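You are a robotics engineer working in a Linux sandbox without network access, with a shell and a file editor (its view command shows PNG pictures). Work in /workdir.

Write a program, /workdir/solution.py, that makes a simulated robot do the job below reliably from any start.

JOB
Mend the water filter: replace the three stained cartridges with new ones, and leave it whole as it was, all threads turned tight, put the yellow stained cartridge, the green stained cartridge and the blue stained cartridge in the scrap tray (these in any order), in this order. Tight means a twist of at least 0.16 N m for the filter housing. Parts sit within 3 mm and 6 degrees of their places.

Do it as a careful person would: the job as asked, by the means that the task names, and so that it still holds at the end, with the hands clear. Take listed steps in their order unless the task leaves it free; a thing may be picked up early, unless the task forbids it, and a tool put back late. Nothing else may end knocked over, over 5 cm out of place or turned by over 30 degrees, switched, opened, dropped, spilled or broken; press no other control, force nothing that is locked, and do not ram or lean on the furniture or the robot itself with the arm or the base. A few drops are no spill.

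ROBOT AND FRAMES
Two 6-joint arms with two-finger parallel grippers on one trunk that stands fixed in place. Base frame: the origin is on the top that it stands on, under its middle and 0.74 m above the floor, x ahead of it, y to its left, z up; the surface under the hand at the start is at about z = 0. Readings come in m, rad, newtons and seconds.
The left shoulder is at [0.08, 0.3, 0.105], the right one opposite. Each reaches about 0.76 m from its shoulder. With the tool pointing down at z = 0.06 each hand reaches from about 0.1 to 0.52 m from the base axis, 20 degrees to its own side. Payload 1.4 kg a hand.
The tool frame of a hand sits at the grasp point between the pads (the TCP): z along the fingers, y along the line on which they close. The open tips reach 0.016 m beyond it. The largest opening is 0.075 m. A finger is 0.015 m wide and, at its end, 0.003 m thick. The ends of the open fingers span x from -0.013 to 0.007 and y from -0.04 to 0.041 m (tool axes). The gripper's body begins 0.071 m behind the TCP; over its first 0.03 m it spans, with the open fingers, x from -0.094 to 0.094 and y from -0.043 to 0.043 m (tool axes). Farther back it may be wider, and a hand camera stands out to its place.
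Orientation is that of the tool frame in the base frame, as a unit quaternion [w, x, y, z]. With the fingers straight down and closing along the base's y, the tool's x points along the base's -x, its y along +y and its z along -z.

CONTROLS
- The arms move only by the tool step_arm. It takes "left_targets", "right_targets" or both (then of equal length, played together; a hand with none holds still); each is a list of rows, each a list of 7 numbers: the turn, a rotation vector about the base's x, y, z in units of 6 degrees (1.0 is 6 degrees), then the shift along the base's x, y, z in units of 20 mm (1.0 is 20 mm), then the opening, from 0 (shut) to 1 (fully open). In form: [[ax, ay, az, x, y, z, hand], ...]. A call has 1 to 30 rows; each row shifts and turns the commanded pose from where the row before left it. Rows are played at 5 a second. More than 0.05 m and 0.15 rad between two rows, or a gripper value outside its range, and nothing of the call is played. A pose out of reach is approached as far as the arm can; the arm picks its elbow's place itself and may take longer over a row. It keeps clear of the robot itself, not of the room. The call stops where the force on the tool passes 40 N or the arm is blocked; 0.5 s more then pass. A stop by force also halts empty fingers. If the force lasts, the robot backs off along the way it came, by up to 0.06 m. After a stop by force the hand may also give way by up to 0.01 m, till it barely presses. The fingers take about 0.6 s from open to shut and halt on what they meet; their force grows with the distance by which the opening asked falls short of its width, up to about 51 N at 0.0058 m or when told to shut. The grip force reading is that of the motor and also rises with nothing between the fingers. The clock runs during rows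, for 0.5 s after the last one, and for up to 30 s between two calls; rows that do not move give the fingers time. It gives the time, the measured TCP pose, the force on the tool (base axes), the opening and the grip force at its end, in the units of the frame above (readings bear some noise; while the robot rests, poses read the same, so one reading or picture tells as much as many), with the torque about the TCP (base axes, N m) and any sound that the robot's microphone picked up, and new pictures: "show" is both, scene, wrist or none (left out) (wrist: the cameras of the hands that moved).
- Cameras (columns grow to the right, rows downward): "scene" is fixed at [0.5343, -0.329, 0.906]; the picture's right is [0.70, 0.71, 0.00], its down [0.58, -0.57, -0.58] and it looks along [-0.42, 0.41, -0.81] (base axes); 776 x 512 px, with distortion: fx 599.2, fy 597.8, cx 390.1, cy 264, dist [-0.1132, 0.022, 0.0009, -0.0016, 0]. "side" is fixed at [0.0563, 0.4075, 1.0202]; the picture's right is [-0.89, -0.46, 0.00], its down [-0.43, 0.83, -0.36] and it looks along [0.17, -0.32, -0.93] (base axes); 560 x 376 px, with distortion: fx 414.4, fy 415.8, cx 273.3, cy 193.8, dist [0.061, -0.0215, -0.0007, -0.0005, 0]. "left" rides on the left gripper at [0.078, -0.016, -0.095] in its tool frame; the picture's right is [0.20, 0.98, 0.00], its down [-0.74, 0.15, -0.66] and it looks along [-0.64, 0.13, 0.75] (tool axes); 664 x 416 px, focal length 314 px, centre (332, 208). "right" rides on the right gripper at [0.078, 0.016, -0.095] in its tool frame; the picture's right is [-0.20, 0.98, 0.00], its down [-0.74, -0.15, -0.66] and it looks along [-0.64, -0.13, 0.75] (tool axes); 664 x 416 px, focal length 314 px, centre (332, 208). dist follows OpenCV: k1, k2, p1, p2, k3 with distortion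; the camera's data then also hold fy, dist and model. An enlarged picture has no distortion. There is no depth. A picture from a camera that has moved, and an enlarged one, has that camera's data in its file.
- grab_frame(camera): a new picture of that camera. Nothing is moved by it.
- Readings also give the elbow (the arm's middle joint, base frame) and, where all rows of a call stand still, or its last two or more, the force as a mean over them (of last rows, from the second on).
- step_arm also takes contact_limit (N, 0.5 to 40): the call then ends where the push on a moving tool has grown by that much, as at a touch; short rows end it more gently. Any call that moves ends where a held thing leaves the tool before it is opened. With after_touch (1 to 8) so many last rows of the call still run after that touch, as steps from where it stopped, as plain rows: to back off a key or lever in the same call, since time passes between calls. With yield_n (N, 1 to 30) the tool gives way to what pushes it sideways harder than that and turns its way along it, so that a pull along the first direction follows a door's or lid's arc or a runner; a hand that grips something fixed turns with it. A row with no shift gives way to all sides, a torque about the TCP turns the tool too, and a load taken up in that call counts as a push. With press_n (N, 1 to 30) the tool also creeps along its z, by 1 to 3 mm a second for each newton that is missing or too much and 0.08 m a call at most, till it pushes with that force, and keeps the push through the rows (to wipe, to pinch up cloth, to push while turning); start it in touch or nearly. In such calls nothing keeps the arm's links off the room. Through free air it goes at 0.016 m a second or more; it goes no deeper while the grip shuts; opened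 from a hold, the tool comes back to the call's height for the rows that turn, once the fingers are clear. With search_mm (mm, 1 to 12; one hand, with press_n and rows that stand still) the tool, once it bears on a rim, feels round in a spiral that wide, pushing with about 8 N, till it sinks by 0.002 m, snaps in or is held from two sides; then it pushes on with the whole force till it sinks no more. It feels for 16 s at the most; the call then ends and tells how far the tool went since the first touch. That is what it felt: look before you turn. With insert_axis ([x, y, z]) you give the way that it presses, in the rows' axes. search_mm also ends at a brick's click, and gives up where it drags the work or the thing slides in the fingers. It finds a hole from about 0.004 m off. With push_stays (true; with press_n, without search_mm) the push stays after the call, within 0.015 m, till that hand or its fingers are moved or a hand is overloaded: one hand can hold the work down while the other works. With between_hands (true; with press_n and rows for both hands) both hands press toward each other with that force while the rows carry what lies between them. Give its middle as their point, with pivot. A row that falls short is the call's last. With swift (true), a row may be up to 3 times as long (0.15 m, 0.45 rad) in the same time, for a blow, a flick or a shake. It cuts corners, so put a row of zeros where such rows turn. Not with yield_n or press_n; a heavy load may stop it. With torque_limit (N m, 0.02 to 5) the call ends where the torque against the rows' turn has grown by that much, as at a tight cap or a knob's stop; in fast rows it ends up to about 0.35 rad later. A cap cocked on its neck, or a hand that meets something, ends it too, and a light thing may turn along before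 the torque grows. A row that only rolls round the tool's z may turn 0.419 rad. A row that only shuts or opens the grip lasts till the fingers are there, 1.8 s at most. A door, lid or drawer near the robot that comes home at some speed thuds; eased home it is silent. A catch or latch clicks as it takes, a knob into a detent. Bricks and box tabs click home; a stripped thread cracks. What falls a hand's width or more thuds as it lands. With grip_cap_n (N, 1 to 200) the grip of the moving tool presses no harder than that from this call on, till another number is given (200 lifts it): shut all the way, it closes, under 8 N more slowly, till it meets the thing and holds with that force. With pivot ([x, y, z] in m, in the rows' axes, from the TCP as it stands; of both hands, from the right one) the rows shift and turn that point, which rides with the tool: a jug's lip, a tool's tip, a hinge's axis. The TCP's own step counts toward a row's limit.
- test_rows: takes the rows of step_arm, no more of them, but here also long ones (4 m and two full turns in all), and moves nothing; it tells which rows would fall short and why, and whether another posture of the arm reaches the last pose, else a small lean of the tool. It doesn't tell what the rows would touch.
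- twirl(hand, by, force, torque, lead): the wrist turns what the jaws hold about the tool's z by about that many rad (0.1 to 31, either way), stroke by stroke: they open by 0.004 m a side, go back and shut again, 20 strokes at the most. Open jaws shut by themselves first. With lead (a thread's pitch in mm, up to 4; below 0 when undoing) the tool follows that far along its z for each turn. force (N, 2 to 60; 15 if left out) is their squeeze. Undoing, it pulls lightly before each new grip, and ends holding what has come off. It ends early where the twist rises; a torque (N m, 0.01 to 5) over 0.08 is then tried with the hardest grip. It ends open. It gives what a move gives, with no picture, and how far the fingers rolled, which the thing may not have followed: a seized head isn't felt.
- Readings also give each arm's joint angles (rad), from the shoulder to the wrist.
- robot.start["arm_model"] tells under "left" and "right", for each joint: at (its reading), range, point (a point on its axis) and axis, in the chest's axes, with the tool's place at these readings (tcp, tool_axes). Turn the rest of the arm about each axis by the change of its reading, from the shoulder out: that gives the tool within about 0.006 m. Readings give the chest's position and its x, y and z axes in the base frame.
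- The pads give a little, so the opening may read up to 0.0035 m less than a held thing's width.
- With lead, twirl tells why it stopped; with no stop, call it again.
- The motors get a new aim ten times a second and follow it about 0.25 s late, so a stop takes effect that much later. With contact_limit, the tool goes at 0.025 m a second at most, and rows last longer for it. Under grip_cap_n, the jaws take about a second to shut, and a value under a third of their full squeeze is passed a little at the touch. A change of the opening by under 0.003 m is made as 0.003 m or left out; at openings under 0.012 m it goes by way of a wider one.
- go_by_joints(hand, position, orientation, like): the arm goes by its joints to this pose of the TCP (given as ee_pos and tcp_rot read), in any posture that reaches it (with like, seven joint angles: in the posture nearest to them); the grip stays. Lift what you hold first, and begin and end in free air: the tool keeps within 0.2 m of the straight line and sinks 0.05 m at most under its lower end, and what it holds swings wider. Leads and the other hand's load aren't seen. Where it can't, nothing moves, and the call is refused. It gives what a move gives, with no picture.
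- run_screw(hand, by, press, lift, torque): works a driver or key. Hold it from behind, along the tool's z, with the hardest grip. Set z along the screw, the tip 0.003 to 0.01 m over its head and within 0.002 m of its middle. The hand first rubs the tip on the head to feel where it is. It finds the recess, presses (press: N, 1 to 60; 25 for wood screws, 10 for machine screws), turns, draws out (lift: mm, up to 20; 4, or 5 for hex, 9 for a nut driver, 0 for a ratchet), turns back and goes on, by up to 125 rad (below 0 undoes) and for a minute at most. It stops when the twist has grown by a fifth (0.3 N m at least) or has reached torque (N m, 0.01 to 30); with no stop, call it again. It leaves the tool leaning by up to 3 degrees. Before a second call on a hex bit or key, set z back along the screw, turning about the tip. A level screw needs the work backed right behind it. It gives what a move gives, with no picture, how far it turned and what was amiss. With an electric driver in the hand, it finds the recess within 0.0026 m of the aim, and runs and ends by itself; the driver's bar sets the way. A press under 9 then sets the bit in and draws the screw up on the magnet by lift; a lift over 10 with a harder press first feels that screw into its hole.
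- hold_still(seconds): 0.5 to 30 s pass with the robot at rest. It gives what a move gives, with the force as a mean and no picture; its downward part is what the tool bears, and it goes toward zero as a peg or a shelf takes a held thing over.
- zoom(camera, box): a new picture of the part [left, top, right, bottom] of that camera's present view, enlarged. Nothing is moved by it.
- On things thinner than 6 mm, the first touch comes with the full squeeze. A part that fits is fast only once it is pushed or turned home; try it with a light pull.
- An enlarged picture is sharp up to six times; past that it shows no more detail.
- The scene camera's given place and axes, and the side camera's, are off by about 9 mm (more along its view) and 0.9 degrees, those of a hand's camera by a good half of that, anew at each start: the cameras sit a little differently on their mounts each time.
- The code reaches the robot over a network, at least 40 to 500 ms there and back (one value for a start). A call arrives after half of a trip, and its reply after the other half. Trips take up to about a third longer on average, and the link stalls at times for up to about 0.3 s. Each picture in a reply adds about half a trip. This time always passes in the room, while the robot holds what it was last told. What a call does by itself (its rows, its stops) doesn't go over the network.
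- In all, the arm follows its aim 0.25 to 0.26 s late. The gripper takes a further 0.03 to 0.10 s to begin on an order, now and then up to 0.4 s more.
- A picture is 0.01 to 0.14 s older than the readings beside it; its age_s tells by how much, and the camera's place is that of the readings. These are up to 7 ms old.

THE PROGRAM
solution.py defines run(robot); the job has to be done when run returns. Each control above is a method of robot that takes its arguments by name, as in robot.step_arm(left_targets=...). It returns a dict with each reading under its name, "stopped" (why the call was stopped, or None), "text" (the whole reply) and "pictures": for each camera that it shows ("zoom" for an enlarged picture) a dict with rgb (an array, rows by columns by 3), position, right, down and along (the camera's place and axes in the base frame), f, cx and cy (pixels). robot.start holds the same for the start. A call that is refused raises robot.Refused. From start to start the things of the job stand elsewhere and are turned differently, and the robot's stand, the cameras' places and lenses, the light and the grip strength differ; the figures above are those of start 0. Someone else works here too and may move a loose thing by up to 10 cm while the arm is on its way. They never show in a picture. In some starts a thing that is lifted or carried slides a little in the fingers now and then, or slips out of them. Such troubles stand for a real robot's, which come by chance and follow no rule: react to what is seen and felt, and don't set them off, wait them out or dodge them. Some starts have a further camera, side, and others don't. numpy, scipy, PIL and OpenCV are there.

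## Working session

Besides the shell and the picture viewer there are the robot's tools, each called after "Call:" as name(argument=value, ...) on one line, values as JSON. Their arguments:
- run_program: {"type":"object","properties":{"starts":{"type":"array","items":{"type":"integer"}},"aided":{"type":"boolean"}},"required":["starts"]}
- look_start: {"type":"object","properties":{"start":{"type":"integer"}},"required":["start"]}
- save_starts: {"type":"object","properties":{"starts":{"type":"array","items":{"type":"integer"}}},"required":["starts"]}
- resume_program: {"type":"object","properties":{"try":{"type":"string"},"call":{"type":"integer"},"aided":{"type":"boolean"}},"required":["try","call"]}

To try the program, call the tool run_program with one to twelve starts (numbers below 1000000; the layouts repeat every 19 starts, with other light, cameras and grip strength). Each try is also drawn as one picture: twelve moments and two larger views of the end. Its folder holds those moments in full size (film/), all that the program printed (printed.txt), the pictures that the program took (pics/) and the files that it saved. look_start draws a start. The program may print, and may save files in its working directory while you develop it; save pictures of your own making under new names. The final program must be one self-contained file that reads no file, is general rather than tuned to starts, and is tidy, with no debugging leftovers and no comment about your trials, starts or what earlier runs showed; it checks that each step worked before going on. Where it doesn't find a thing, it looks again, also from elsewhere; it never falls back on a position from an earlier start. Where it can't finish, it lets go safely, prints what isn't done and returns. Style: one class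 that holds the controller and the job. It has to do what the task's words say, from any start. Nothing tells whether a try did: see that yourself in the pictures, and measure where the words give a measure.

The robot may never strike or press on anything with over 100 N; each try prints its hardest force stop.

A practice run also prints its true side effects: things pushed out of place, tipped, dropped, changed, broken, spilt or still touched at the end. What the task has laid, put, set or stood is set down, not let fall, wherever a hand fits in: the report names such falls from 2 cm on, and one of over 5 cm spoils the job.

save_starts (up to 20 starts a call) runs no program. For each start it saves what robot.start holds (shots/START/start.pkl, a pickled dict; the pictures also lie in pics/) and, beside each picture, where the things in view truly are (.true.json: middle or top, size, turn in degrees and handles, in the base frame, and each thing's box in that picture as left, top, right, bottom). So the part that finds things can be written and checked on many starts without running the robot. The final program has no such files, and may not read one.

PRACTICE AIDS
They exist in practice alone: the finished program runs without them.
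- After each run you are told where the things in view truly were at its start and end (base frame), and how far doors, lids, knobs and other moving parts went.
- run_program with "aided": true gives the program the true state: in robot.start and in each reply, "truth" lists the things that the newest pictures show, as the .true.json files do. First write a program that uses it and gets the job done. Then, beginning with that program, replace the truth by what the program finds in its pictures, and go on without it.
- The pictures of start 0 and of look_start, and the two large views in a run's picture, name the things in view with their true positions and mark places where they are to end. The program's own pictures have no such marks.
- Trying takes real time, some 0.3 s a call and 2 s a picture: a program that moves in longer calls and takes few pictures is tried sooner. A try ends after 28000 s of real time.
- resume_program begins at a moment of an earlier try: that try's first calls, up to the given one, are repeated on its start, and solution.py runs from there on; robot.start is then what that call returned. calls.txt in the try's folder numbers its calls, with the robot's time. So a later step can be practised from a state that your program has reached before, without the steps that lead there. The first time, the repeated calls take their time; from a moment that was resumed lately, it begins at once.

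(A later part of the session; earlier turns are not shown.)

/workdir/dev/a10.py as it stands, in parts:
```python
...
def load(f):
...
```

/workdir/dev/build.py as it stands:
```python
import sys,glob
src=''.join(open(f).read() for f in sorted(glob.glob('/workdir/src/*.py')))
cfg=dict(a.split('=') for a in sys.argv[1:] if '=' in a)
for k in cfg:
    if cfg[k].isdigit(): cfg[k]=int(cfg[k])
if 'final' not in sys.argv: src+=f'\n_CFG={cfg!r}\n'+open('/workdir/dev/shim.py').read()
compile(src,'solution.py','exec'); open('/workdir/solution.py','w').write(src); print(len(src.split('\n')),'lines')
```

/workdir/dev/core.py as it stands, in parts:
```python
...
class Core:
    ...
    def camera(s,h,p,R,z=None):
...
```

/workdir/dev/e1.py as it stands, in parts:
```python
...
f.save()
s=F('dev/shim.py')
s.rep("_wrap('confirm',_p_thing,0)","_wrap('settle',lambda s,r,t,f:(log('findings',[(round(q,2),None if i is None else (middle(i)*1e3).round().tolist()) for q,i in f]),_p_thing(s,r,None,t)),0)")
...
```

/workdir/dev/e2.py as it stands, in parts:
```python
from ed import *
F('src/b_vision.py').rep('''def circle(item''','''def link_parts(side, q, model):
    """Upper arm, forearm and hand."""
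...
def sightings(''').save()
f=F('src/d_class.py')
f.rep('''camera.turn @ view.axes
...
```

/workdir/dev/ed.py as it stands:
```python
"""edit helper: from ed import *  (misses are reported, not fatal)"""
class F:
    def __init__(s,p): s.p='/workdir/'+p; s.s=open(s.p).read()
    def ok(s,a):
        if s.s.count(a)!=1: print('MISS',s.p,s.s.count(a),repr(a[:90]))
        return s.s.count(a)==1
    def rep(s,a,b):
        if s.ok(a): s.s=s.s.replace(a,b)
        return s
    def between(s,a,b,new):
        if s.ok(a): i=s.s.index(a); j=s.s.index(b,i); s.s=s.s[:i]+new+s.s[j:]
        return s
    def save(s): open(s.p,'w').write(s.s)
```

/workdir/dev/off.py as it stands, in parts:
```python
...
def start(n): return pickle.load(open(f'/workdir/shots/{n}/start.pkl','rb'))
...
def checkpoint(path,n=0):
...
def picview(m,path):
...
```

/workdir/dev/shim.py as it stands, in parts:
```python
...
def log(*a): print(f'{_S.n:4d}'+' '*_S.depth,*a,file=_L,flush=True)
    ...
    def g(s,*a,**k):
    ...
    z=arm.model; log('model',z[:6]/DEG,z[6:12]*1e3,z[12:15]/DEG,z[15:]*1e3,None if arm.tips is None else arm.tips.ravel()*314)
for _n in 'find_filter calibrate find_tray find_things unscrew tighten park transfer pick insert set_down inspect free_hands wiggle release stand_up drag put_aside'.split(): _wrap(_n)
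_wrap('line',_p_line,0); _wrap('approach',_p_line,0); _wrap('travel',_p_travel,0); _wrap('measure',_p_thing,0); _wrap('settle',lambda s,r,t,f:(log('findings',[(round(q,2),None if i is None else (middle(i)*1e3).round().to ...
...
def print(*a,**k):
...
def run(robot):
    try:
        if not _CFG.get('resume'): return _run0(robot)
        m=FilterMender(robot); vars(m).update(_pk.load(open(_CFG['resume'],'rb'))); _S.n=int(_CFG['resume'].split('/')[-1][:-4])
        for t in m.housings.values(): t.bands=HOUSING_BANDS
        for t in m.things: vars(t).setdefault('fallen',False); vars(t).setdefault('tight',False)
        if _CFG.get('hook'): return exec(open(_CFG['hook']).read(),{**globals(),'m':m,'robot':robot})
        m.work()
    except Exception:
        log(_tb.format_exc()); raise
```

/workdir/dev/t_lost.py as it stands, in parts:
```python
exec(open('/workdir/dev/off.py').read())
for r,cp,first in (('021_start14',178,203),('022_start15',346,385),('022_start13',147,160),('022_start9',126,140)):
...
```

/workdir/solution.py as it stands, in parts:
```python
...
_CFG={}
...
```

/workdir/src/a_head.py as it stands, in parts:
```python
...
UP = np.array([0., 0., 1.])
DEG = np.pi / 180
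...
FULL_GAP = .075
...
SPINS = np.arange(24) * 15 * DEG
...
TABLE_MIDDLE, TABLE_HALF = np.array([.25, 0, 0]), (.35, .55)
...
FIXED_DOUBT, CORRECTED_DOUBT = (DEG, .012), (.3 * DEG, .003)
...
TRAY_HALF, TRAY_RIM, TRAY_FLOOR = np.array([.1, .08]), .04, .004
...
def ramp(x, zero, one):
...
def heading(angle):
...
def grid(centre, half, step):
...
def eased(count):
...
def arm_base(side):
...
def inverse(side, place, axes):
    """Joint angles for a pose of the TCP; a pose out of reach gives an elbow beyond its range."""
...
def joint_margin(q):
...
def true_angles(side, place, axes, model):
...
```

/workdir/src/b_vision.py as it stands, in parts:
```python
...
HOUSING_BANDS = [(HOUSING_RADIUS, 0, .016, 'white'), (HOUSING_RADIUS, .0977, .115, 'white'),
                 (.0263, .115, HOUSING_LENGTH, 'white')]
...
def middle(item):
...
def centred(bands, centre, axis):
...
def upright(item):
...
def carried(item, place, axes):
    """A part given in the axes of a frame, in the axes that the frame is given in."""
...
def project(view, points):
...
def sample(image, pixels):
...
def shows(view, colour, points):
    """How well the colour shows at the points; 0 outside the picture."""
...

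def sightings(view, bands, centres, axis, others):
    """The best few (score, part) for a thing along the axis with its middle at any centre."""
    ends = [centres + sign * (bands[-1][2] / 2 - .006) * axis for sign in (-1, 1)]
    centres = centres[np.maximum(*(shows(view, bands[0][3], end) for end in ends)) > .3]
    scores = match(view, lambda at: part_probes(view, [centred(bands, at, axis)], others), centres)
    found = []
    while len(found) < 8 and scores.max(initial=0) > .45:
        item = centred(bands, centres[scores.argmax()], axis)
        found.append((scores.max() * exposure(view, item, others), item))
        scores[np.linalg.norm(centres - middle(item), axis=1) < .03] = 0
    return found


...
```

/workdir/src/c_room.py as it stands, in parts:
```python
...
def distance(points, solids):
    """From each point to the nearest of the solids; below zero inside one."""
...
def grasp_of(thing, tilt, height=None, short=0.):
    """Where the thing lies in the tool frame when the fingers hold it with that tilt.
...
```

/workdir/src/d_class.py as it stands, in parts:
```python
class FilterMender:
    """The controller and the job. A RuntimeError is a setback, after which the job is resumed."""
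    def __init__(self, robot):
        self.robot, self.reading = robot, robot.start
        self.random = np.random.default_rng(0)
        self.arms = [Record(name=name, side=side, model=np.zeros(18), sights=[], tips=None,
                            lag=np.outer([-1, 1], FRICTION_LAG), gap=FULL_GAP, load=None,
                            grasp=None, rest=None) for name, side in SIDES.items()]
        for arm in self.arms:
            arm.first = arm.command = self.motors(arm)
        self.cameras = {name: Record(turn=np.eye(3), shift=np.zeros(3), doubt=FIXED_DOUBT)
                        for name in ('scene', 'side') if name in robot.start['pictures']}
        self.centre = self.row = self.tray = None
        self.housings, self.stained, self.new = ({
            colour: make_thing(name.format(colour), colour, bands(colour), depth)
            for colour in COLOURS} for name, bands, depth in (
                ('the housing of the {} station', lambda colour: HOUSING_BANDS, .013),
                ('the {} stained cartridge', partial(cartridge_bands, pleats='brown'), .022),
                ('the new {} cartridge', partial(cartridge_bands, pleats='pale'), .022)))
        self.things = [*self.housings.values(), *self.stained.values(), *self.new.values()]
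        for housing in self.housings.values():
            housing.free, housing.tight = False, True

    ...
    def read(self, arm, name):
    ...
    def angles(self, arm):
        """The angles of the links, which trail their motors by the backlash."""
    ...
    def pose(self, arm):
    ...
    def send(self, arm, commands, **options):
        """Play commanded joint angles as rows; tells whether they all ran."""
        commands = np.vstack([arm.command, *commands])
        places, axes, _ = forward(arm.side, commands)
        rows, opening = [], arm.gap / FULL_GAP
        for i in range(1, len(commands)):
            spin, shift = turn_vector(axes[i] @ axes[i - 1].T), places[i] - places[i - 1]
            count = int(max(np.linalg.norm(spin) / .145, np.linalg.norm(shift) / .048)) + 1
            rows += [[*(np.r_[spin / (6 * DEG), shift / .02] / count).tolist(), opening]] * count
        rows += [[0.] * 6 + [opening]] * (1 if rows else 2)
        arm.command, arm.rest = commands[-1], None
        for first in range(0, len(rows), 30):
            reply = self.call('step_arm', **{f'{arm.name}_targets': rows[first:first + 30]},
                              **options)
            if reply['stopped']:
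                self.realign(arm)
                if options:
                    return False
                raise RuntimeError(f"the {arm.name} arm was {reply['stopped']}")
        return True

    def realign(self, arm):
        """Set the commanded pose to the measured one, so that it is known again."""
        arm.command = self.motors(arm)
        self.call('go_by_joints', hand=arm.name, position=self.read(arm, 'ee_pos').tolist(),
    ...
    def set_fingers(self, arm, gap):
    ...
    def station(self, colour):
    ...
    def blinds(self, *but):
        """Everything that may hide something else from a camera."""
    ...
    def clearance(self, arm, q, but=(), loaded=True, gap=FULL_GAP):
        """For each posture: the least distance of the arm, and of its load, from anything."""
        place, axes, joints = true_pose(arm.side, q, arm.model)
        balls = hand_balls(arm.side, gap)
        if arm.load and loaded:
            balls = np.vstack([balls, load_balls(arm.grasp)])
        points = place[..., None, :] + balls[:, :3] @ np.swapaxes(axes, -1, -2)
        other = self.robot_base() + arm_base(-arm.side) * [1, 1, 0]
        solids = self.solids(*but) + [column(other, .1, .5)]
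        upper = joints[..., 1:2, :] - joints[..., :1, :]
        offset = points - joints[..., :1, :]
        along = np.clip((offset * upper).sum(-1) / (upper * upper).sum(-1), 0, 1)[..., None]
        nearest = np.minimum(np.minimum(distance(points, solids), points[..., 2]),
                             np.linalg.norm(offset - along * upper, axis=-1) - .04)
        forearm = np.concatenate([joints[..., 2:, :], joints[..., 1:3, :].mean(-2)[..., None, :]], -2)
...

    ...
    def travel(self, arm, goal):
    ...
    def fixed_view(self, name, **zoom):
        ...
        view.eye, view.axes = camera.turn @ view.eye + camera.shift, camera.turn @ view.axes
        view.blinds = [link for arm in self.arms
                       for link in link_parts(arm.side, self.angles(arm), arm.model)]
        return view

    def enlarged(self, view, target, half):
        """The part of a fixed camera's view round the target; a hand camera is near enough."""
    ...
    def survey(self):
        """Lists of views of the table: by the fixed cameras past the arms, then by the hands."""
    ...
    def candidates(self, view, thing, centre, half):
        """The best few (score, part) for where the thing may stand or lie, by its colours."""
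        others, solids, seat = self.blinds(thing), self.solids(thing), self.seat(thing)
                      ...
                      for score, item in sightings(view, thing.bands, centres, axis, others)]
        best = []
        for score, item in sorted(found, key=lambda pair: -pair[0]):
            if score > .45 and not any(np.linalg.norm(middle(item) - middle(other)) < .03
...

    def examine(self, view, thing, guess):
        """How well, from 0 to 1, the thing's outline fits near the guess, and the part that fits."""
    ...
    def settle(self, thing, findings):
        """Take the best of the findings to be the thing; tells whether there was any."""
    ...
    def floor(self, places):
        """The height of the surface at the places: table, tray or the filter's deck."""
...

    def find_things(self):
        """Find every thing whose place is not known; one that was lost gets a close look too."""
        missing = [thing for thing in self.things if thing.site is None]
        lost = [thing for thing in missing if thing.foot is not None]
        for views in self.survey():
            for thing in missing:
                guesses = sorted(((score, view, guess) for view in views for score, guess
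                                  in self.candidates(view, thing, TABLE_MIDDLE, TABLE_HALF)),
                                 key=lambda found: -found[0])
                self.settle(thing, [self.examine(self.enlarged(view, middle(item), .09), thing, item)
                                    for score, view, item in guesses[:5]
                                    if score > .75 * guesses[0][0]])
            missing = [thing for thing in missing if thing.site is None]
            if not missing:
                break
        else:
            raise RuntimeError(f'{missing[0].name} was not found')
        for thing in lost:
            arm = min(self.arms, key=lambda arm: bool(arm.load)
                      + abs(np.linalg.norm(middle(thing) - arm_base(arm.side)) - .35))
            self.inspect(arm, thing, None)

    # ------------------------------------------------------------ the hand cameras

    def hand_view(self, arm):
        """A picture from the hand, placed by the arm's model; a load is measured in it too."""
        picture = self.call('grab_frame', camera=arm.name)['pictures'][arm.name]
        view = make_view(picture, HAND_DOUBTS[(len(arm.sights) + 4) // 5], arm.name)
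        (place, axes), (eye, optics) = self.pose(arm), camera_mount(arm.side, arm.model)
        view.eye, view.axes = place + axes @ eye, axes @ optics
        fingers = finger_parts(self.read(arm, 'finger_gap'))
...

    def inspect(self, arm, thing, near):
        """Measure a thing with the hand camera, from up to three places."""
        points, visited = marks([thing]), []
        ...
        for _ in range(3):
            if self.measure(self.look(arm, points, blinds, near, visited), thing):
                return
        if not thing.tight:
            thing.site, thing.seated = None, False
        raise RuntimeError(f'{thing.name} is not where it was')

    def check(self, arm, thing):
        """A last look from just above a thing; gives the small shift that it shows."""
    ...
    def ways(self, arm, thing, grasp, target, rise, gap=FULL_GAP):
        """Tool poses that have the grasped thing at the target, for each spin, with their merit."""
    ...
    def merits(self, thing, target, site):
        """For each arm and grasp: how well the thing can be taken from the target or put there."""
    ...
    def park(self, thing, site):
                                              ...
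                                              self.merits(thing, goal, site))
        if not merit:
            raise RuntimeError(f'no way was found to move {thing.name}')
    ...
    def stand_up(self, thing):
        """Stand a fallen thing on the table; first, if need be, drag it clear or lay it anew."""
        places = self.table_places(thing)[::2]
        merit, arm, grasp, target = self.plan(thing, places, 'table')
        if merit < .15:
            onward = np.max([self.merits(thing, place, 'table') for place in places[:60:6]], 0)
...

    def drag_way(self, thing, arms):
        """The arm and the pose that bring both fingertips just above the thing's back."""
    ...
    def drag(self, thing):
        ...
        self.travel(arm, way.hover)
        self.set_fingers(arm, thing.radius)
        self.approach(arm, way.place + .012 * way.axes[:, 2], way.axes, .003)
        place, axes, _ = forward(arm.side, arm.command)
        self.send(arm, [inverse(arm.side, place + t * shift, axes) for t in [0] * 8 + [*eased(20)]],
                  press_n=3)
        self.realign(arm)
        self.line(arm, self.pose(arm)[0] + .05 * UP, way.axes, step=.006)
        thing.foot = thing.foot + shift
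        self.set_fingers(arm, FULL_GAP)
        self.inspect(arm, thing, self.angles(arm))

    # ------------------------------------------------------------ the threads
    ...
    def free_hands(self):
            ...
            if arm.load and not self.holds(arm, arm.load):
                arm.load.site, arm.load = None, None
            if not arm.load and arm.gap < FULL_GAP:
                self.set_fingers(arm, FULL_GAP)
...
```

```bash
cd /workdir/dev; cat > e3.py <<'E'
from ed import *
F('src/b_vision.py').rep('''    centres = centres[np.maximum(*(shows(view, bands[0][3], end) for end in ends)) > .3]
''','''    centres = centres[np.maximum(*(shows(view, bands[0][3], end) * sample(changed, project(view, end))
                                   for end in ends)) > .3]
''').rep('''def sightings(view, bands, centres, axis, others):
    """The best few (score, part) for a thing along the axis with its middle at any centre."""
''','''def changes(rgb, earlier):
    """From 0 to 1: where a picture differs from an earlier one."""
    ratio = np.log((cv2.GaussianBlur(rgb, (0, 0), 1.5) + 20)
                   / (cv2.GaussianBlur(earlier, (0, 0), 1.5) + 20))
    return np.float32(ramp(np.abs(ratio - np.median(ratio, (0, 1))).max(-1), .1, .25))


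def sightings(view, bands, centres, axis, others, changed):
    """The best few (score, part) for a thing along the axis with its middle at any centre."""
''').save()
f=F('src/d_class.py')
f.rep("Record(turn=np.eye(3), shift=np.zeros(3), doubt=FIXED_DOUBT)","Record(turn=np.eye(3), shift=np.zeros(3), doubt=FIXED_DOUBT,\n                                     first=None)")
f.rep('''        view.blinds = [link for arm''','''        if camera.first is None:
            camera.first = view.rgb
        view.blinds = [link for arm''')
f.between('''        """The best few (score, part) for where the thing may stand''',"        best = []\n",'''        """The best few (score, part) for where the thing may stand or, once moved, lie."""
        others, solids = self.blinds(thing), self.solids(thing)
        spots = grid(centre * [1, 1, 0], half, .005)
        spots[:, 2] = self.floor(spots)
        lying, changed, found = [], np.ones(view.rgb.shape[:2], np.float32), []
        if thing.foot is not None:
            lying = heading(SPINS if thing.bands is HOUSING_BANDS else SPINS[:12])
        if thing.bands is HOUSING_BANDS and view.name in self.cameras:
            changed = changes(view.rgb, self.cameras[view.name].first)
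        for (height, axes), on_deck in product(((thing.length / 2, [UP]), (thing.radius, lying)),
                                               (False, True)):
            centres = spots[(spots[:, 2] > TRAY_FLOOR) == on_deck] + height * UP
            centres = centres[distance(centres, solids) > thing.radius - .008]
            found += [(score * (1 - .3 * on_deck), item) for axis in axes for score, item
                      in sightings(view, thing.bands, centres, axis, others, changed)]
''')
f.between("    def find_things(","    # ------------------------------------------------------------ the hand cameras",'''    def find_things(self):
        """Find every thing whose place is not known; one that was lost gets a close look too."""
        lost = [thing for thing in self.things if thing.site is None and thing.foot is not None]
        for thing in lost:
            seat = self.seat(thing)
            if np.linalg.norm((thing.foot - seat.foot)[:2]) < .1:
                thing.site, thing.foot, thing.axis, thing.fallen = 'station', seat.foot, UP, False
                if self.seek(self.nearest_arm(thing), thing):
                    return
        for views in self.survey():
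            for thing in (thing for thing in self.things if thing.site is None):
                guesses = sorted(((score, view, guess) for view in views for score, guess
                                  in self.candidates(view, thing, TABLE_MIDDLE, TABLE_HALF)),
                                 key=lambda found: -found[0])
                self.settle(thing, [self.examine(self.enlarged(view, middle(item), .09), thing, item)
                                    for score, view, item in guesses[:5]
                                    if score > .75 * guesses[0][0]])
            missing = [thing for thing in self.things if thing.site is None]
            if not missing:
                break
        else:
            raise RuntimeError(f'{missing[0].name} was not found')
        for thing in lost:
            self.inspect(self.nearest_arm(thing), thing)

    def nearest_arm(self, thing):
        return min(self.arms, key=lambda arm: bool(arm.load)
                   + abs(np.linalg.norm(middle(thing) - arm_base(arm.side)) - .35))

''')
f.rep('''    def inspect(self, arm, thing, near):
        """Measure a thing with the hand camera, from up to three places."""''','''    def seek(self, arm, thing, near=None):
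        """Measure a thing with the hand camera, from up to three places; tells if it was seen."""''')
f.rep('''visited), thing):
                return
''','''visited), thing):
                return True
''').rep('''        raise RuntimeError(f'{thing.name} is not where it was')

    def check''','''        return False

    def inspect(self, arm, thing, near=None):
        if not self.seek(arm, thing, near):
            raise RuntimeError(f'{thing.name} is not where it was')

    def check''')
f.rep('''                arm.load.site, arm.load = None, None
''','''                arm.load.foot = carried(arm.grasp, *self.pose(arm)).foot
                arm.load.site, arm.load = None, None
''')
f.save()
patch="""for name,c in m.cameras.items():
        if 'first' not in vars(c): c.first=np.float32(cv2.imread(sorted(glob.glob(%s.split('/cp/')[0]+f'/pics/0*_{name}.png'))[1])[...,::-1])
"""
F('dev/shim.py').rep("        if _CFG.get('hook')","        import glob\n        "+(patch%"_CFG['resume']").replace("\n        if","\n            if")+"        if _CFG.get('hook')").rep("set_down inspect free","set_down seek free").save()
F('dev/off.py').rep("vars(t).setdefault('tight',False)\n","vars(t).setdefault('tight',False)\n    "+patch%"path").save()
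E
python e3.py; cd ..; python dev/t_lost.py
```

```text
021_start14 215_scene.png 2.3s | 0.94 [305. 205.  29.] 135 | 0.84 [300. 130.  29.] 60 | 0.65 [80. 30. 29.] -135 | 0.65 [330. 150.  29.] -90
021_start14 222_scene.png 4.3s | 0.94 [305. 205.  29.] -45 | 0.85 [300. 130.  29.] 60 | 0.75 [ 285. -435.   29.] 45 | 0.75 [ 255. -465.   29.] 45
021_start14 229_scene.png 2.8s | 0.93 [305. 205.  29.] 135 | 0.85 [300. 130.  29.] 60 | 0.75 [ 180. -540.   29.] 45 | 0.71 [ 150. -550.   29.] -120
021_start14 /216_side.png 2.5s | 1.00 [300. 210.  29.] -45 | 0.78 [250. 240.  59.] U | 0.76 [300. 175.  59.] U | 0.74 [280. 240.  59.] U
021_start14 /223_side.png 5.1s | 1.00 [305. 205.  29.] -45 | 0.88 [520. 460.  29.] 60 | 0.82 [ 375. -470.   29.] -15 | 0.78 [250. 240.  59.] U
021_start14 /230_side.png 3.3s | 1.00 [305. 205.  29.] -45 | 0.84 [230. 265.  29.] -15 | 0.80 [ 40. 205.  59.] U | 0.78 [275. 245.  59.] U
022_start15 394_scene.png 4.3s | 0.99 [220. 235.  29.] 30 | 0.83 [315. 240.  29.] 150 | 0.78 [105. 205.  29.] 0 | 0.73 [190. 225.  29.] 30
022_start15 401_scene.png 5.3s | 0.99 [220. 235.  29.] 30 | 0.84 [310. 225.  29.] -30 | 0.83 [195. 215.  29.] 30 | 0.74 [105. 205.  29.] 0
022_start15 408_scene.png 5.4s | 0.98 [220. 235.  29.] 30 | 0.79 [310. 240.  29.] 150 | 0.78 [195. 215.  29.] 30 | 0.78 [150. -80.  59.] U
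022_start15 /395_side.png 3.8s | 0.98 [350. 350.  63.] U | 0.89 [315. 345.  63.] U | 0.80 [245. -85.  59.] U | 0.79 [315. 240.  29.] 150
022_start15 /402_side.png 4.9s | 0.95 [350. 350.  63.] U | 0.89 [315. 345.  63.] U | 0.80 [245. -85.  59.] U | 0.79 [ 525. -260.   59.] U
022_start15 /409_side.png 5.0s | 0.98 [350. 345.  63.] U | 0.88 [320. 355.  63.] U | 0.80 [ 225. -100.   59.] U | 0.79 [360. 255.  29.] -45
022_start13 164_scene.png 2.2s | 0.53 [200. 445.  18.] 60 | 0.50 [185. 405.  18.] 60 | 0.50 [175. 370.  18.] 60 | 0.47 [145. 285.  18.] 60
022_start13 180_scene.png 2.2s | 0.62 [200. 440.  18.] 60 | 0.52 [230. 470.  18.] 75 | 0.49 [175. 370.  18.] 60 | 0.47 [150. 310.  18.] 60
022_start13 186_scene.png 2.2s | 0.60 [200. 450.  18.] 75 | 0.50 [180. 380.  18.] 60 | 0.49 [220. 490.  18.] 60 | 0.49 [190. 420.  18.] 75
022_start13 /165_side.png 1.0s | 0.45 [330. -90.  82.] U
022_start13 /181_side.png 1.1s
022_start13 /187_side.png 1.1s
022_start9 145_scene.png 2.2s | 0.67 [200. 405.  59.] U | 0.65 [ 205. -125.   59.] U | 0.60 [215. 440.  59.] U | 0.60 [255. 535.  59.] U
022_start9 159_scene.png 1.4s | 0.51 [350.  45.  63.] 75
022_start9 166_scene.png 2.2s | 0.57 [355.  55.  63.] 90 | 0.45 [270. -65.  59.] U
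022_start9 /146_side.png 4.4s | 1.00 [280. 290.  63.] U | 0.88 [425. 255.  29.] 165 | 0.85 [130. 340.  29.] -150 | 0.82 [275. 345.  33.] -45
022_start9 /160_side.png 1.1s | 0.69 [  -5. -235.   59.] U | 0.60 [  45. -210.   29.] 180
022_start9 /167_side.png 2.9s | 0.70 [  95. -380.   59.] U | 0.66 [ 140. -360.   59.] U | 0.62 [ 320. -375.   59.] U | 0.61 [ -85. -360.   29.] 75
```

```bash
cd /workdir; cat > dev/t_stand.py <<'E'
exec(open('/workdir/dev/off.py').read())
r,cp,pic=sys.argv[1:4]; kind=sys.argv[4]; N=int(sys.argv[5])
m=checkpoint(f'/workdir/runs/{r}/cp/{cp}.pkl'); t=[t for t in m.things if t.site is None][0]
if kind=='c': t.site='station'; t.foot=m.station(t.colour); t=m.new['yellow']
views={cam:picview(m,f'/workdir/runs/{r}/pics/{int(pic)+i}_{cam}.png') for i,cam in enumerate(m.cameras)}
m.fixed_view=lambda name,**k:views[name]
class Done(Exception): pass
out=[]
def desc(g): return f"tilt {np.arctan2(-g.axis[0],-g.axis[2])/DEG:.0f} h {-g.foot@g.axis*1e3:.0f}"
def pick(arm,thing,grasp): out.append(f'{arm.name} {desc(grasp)}')
def set_down(arm,target,site):
    out.append(f"-> {'STAND' if upright(target) else 'lay'} {(middle(target)[:2]*1e3).round()}"); t.foot,t.axis=target.foot,target.axis; t.fallen=not upright(target)
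m.pick,m.set_down=pick,set_down
m.inspect=lambda *a:None; m.travel=m.set_fingers=m.approach=m.send=m.realign=m.line=lambda *a,**k:None
drag0=m.drag
def drag(th):
    f=th.foot; drag0(th); out.append(f'drag {((th.foot-f)[:2]*1e3).round()}')
m.drag=drag
plan0=m.plan
def plan(*a):
    r=plan0(*a); out.append(f'[{r[0]:.2f}]'); return r
m.plan=plan
rng=np.random.default_rng(1); n=0
while n<N:
    c=np.array([rng.uniform(.1,.5),rng.uniform(-.35,.4),t.radius]); ax=heading(rng.uniform(0,6.3)); c[2]+=m.floor(c)
    core=c+np.outer(np.linspace(-1,1,7)*(t.length/2-.005),ax); t.site='table'
    d=distance(core,m.solids(t)).min()-t.radius
    if d<-.002 or c[2]>.05 or (n%2 and d>.004): continue
    n+=1; it=centred(t.bands,c,ax); t.foot,t.axis,t.fallen=it.foot,it.axis,True; out.clear(); t0=time.time()
    try:
        for k in range(4):
            if t.fallen: m.stand_up(t)
    except RuntimeError as e: out.append(str(e))
    print((c*1e3).round(),f'{np.arctan2(ax[1],ax[0])/DEG:.0f} d{d*1e3:.0f} {time.time()-t0:.0f}s',*out,flush=True)
E
python dev/t_stand.py 022_start15 346 394 h 12 > /tmp/o1 2>&1 & python dev/t_stand.py 022_start15 346 394 c 12 > /tmp/o2 2>&1; wait; cut -c1-220 /tmp/o1 /tmp/o2
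```

```text
[111. 215.  29.] -166 d16 7s [0.00] [0.45] left tilt -90 h 13 -> lay [250. 125.] [0.61] left tilt 70 h 105 -> STAND [225. 100.]
[198. 226.  29.] 76 d1 3s [0.23] left tilt -70 h 105 -> STAND [225. 100.]
[ 433. -303.   29.] -62 d0 8s [0.05] [0.19] right tilt 90 h 105 -> lay [225. 100.] [0.66] left tilt -55 h 105 -> STAND [250. 125.]
[253.  28.  29.] 6 d2 9s [0.00] [0.25] left tilt -115 h 13 -> lay [225. 100.] [0.35] right tilt -48 h 105 -> STAND [200. 150.]
[245. 221.  29.] 10 d14 6s [0.00] [0.49] left tilt 90 h 13 -> lay [225. 100.] [0.66] left tilt 55 h 105 -> STAND [225. 100.]
[358. 360.  33.] 126 d3 1s [0.44] left tilt -48 h 105 -> STAND [225. 100.]
[211.  63.  29.] -159 d45 3s [0.04] [0.61] left tilt 90 h 105 -> lay [225. 100.] [0.66] left tilt 55 h 105 -> STAND [225. 100.]
[155. 388.  29.] 1 d3 1s [0.43] left tilt 70 h 105 -> STAND [225. 100.]
[ 246. -306.   29.] -129 d41 0s [0.67] right tilt 48 h 105 -> STAND [225. 100.]
[ 433. -311.   29.] -61 d-2 9s [0.05] [0.05] drag [ 0. 60.] [0.05] [0.37] right tilt 90 h 13 -> lay [225. 100.] [0.66] left tilt 55 h 105 -> STAND [225. 100.]
[182. -85.  29.] -164 d5 1s [0.63] right tilt 55 h 105 -> STAND [225. 100.]
[ 346. -162.   29.] 36 d3 5s [0.00] [0.17] right tilt 90 h 13 -> lay [225. 100.] [0.66] left tilt 55 h 105 -> STAND [225. 100.]
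[305. 363.  22.] 52 d16 10s [0.04] [0.17] left tilt 90 h 73 -> lay [250. 175.] [0.22] left tilt -62 h 73 -> STAND [250. 175.]
[224. -53.  18.] -20 d4 13s [0.00] [0.12] drag [-58. -16.] [0.00] [0.14] drag [-19.   5.] [0.00] [0.16] left tilt 90 h 73 -> lay [250. 175.] [0.22] left tilt -62 h 73 -> STAND [250. 175.]
[180. 391.  18.] -86 d40 5s [0.13] [0.14] drag [-14.  14.] [0.20] left tilt -70 h 73 -> STAND [250. 175.]
[297. 379.  22.] 103 d3 5s [0.00] [0.14] drag [ 58. -16.] [0.37] left tilt -55 h 73 -> STAND [250. 175.]
[ 500. -153.   18.] -54 d16 22s [0.00] [0.05] drag [40.  0.] [0.00] [0.00] drag [0. 0.] [0.00] [0.00] drag [0. 0.] [0.00] [0.00] drag [0. 0.]
[279. -71.  18.] 172 d3 5s [0.00] [0.00] drag [-48. -13.] [0.31] left tilt -48 h 73 -> STAND [250. 175.]
[ 151. -183.   18.] -157 d28 6s [0.00] [0.07] drag [-21.  21.] [0.21] right tilt -62 h 73 -> STAND [275. 125.]
[130. 372.  18.] -165 d0 4s [0.00] [0.03] no hand can get at the new yellow cartridge
[ 328. -231.   18.] -16 d41 5s [0.00] [0.21] right tilt 115 h 22 -> lay [250. 175.] [0.22] left tilt -62 h 73 -> STAND [250. 175.]
[187. -39.  18.] 167 d-1 15s [0.00] [0.08] drag [-42. -42.] [0.00] [0.14] drag [0. 0.] [0.00] [0.14] drag [0. 0.] [0.00] [0.14] drag [0. 0.]
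[ 430. -304.   18.] 34 d55 5s [0.00] [0.20] right tilt 115 h 22 -> lay [250. 175.] [0.22] left tilt -62 h 73 -> STAND [250. 175.]
[ 126. -311.   18.] 76 d-0 4s [0.00] [0.00] no hand can get at the new yellow cartridge
```

```bash
cd /workdir/dev; cat > e4.py <<'E'
from ed import *
f=F('src/d_class.py')
f.rep("""        nearest = np.minimum(np.minimum(distance(points, solids), points[..., 2]),
""","""        height = points[..., 2] + .008 * (np.arange(len(balls)) < 2)
        nearest = np.minimum(np.minimum(distance(points, solids), height),
""")
f.between("        merit, arm, grasp, target = self.plan(thing, places, 'table')\n        if merit < .15:","        if not merit:","""        plans = [self.plan(thing, places, 'table')]
        if plans[0][0] < .25:
            onward = np.max([self.merits(thing, place, 'table') for place in places[:60:6]], 0)
            centres = np.array([place.foot for place in places]) + thing.radius * UP
            roomy = centres[distance(centres, self.solids(thing)) > .08]
            targets = [centred(thing.bands, centre, axis) for centre in roomy[::2]
                       for axis in heading(SPINS[::2])]
            plans.append(self.plan(thing, targets, 'table', onward))
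        merit, arm, grasp, target = max(plans, key=lambda plan: plan[0] * (1 + (plan is plans[0])))
        if merit < .12 and thing.site != 'hand' and self.drag(thing):
            return
""")
f.between("    def drag_way(","        self.set_fingers(arm, thing.radius)",'''    def plan_drag(self, thing, arms):
        """The arm, the pose just above the thing's back, and the shift that gives it most room."""
        way = Record(merit=0)
        for arm, tilt in product(arms, np.array([90, -90, 70, -70]) * DEG):
            grasp = grasp_of(thing, tilt, thing.length / 2, thing.radius + .032)
            place, axes, hover, merit = self.ways(arm, thing, grasp, thing, .04, thing.radius)
            merit *= ramp(-axes[:, 2, 2], .6, 1)
            i = merit.argmax()
            if merit[i] > way.merit:
                way = Record(merit=merit[i], arm=arm, place=place[i], axes=axes[i], hover=hover[i])
        if not way.merit:
            return None
        shifts = np.arange(7)[:, None, None] * .01 * heading(SPINS)
        core = thing.foot + np.outer(np.linspace(.01, thing.length - .01, 5), thing.axis)
        room = distance(core + shifts[..., None, :], self.solids(thing))
        gain = (np.minimum(room, .07).mean(-1)
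                - 9 * (room[0].min() - np.minimum.accumulate(room.min(-1))))
        q = true_angles(way.arm.side, way.place + shifts, way.axes, way.arm.model)
        hand = np.minimum(self.clearance(way.arm, q, [thing], gap=thing.radius), joint_margin(q))
        gain[np.minimum.accumulate(hand) < .002] = -1
        way.shift = shifts.reshape(-1, 3)[gain.argmax()]
        return way if gain.max() > gain[0, 0] + .003 else None

    def drag(self, thing):
        """Slide a lying thing clear under the fingertips; tells whether there was a way to."""
        way = self.plan_drag(thing, self.arms)
        if not way:
            return False
        arm = way.arm
        self.inspect(arm, thing, way.hover)
        way = thing.fallen and self.plan_drag(thing, [arm])
        if not way:
            return True
        self.travel(arm, way.hover)
''')
f.rep("""        self.send(arm, [inverse(arm.side, place + t * shift, axes) for t in [0] * 8 + [*eased(20)]],
                  press_n=3)""","""        self.send(arm, [inverse(arm.side, place + t * way.shift, axes)
                        for t in [0] * 8 + [*eased(20)]], press_n=3)""").rep("""        thing.foot = thing.foot + shift
        self.set_fingers(arm, FULL_GAP)
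        self.inspect(arm, thing, self.angles(arm))
""","""        thing.foot = thing.foot + way.shift
        self.set_fingers(arm, FULL_GAP)
        self.inspect(arm, thing, self.angles(arm))
        return True
""")
f.save()
F('dev/t_stand.py').rep("drag0(th); out.append(f'drag {((th.foot-f)[:2]*1e3).round()}')","r=drag0(th); out.append(f'drag {((th.foot-f)[:2]*1e3).round()}'); return r").save()
s=F('dev/shim.py')
s.rep("        m=FilterMender(robot); vars(m)","""        def _t(p): return [float(l.split()[1]) for l in open(p.split('/cp/')[0]+'/calls.txt') if l.split()[0]==p.split('/')[-1][:-4]][0]
        _CFG['resume']=min(_CFG['resume'].split(','),key=lambda p:abs(_t(p)-robot.start['t'])); log(_CFG['resume'])
        m=FilterMender(robot); vars(m)""").save()
F('dev/build.py').rep("for k in cfg:\n","if 'resume' in cfg: cfg['resume']=','.join(p if p[0]=='/' else '/workdir/runs/%s/cp/%s.pkl'%tuple(p.split('@')) for p in cfg['resume'].split(','))\nfor k in cfg:\n").save()
E
python e4.py; cd ..; python dev/t_stand.py 021_start14 178 215 c 12 > /tmp/o1 2>&1 & python dev/t_stand.py 022_start15 346 394 c 12 > /tmp/o2 2>&1; wait; cut -c1-200 /tmp/o1 /tmp/o2; python dev/build.py resume=021_start14@178,022_start15@346,022_start13@147,022_start9@126 steps=4
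```

```text
[305. 363.  18.] 52 d61 5s [0.05] [0.49] left tilt 90 h 73 -> lay [225. 150.] [0.55] left tilt -55 h 73 -> STAND [225. 150.]
[485. 194.  22.] -165 d3 5s [0.10] [0.13] drag [-35.  20.] [0.66] left tilt -55 h 73 -> STAND [200. 125.]
[ 211. -230.   18.] -10 d27 6s [0.07] [0.23] right tilt 90 h 73 -> lay [200. 150.] [0.48] left tilt -62 h 73 -> STAND [225. 150.]
[130. 372.  18.] -165 d1 9s [0.00] [0.12] left tilt -115 h 22 -> lay [225. 150.] [0.15] [0.49] left tilt 90 h 73 -> lay [225. 150.] [0.55] left tilt -55 h 73 -> STAND [225. 150.]
[ 328. -231.   18.] -16 d30 14s [0.00] [0.13] right tilt 115 h 22 -> lay [225. 150.] [0.15] [0.49] left tilt 90 h 73 -> lay [225. 150.] [0.55] left tilt -55 h 73 -> STAND [225. 150.]
[ 126. -311.   18.] 76 d3 7s [0.00] [0.00] drag [0. 0.] no way was found to move the new yellow cartridge
[155. 388.  18.] 1 d36 1s [0.30] left tilt 70 h 73 -> STAND [225. 125.]
[209.  82.  18.] -69 d1 5s [0.00] [0.33] left tilt 115 h 22 -> lay [200. 150.] [0.30] left tilt 70 h 73 -> STAND [225. 125.]
[ 398. -255.   18.] -69 d30 4s [0.15] [0.15] right tilt 62 h 73 -> STAND [225. 150.]
[168. 110.  18.] 14 d-1 1s [0.45] left tilt 62 h 73 -> STAND [225. 150.]
[ 137. -193.   18.] -2 d-2 10s [0.00] [0.03] drag [-58.  16.] [0.13] [0.13] right tilt -70 h 73 -> STAND [275. 150.]
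[ 128. -283.   18.] -59 d3 6s [0.00] [0.00] drag [0. 0.] no way was found to move the new yellow cartridge
[305. 363.  22.] 52 d16 5s [0.04] [0.49] left tilt 90 h 73 -> lay [250. 175.] [0.52] right tilt -55 h 73 -> STAND [275. 125.]
[224. -53.  18.] -20 d4 6s [0.00] [0.12] left tilt 115 h 22 -> lay [250. 175.] [0.45] left tilt -62 h 73 -> STAND [250. 175.]
[180. 391.  18.] -86 d40 5s [0.13] [0.25] left tilt -90 h 22 -> lay [250. 175.] [0.45] left tilt -62 h 73 -> STAND [250. 175.]
[297. 379.  22.] 103 d3 6s [0.00] [0.19] left tilt 90 h 22 -> lay [250. 175.] [0.45] left tilt -62 h 73 -> STAND [250. 175.]
[ 500. -153.   18.] -54 d16 10s [0.05] [0.06] drag [40.  0.] [0.00] [0.12] drag [0. 0.] right tilt 115 h 22 -> lay [250. 175.] [0.45] left tilt -62 h 73 -> STAND [250. 175.]
[279. -71.  18.] 172 d3 5s [0.00] [0.00] drag [-58. -16.] [0.59] left tilt -48 h 73 -> STAND [250. 175.]
[ 151. -183.   18.] -157 d28 4s [0.17] [0.17] right tilt -55 h 73 -> STAND [200. 150.]
[130. 372.  18.] -165 d0 9s [0.00] [0.04] drag [0. 0.] left tilt -115 h 22 -> lay [250. 175.] [0.07] [0.47] right tilt 115 h 22 -> lay [250. 175.] [0.45] left tilt -62 h 73 -> STAND [250. 175.]
[ 328. -231.   18.] -16 d41 5s [0.06] [0.34] right tilt 115 h 22 -> lay [250. 175.] [0.45] left tilt -62 h 73 -> STAND [250. 175.]
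[187. -39.  18.] 167 d-1 14s [0.00] [0.08] drag [-42. -42.] [0.00] [0.29] left tilt -90 h 73 -> lay [250. 175.] [0.45] left tilt -62 h 73 -> STAND [250. 175.]
[ 430. -304.   18.] 34 d55 6s [0.00] [0.47] right tilt 115 h 22 -> lay [250. 175.] [0.45] left tilt -62 h 73 -> STAND [250. 175.]
[ 126. -311.   18.] 76 d-0 4s [0.00] [0.00] drag [0. 0.] no way was found to move the new yellow cartridge
1947 lines
```

```bash
cd /workdir && wc -l src/*.py dev/shim.py && ls runs | tail -20
```

```text
  203 src/a_head.py
  484 src/b_vision.py
   76 src/c_room.py
 1074 src/d_class.py
  107 dev/shim.py
 1944 total
019_start0
020_start0
021_start10
021_start14
021_start18
021_start7
022_start1
022_start11
022_start13
022_start15
022_start16
022_start2
022_start3
022_start4
022_start5
022_start6
022_start8
022_start9
023_start6
024_start6
```

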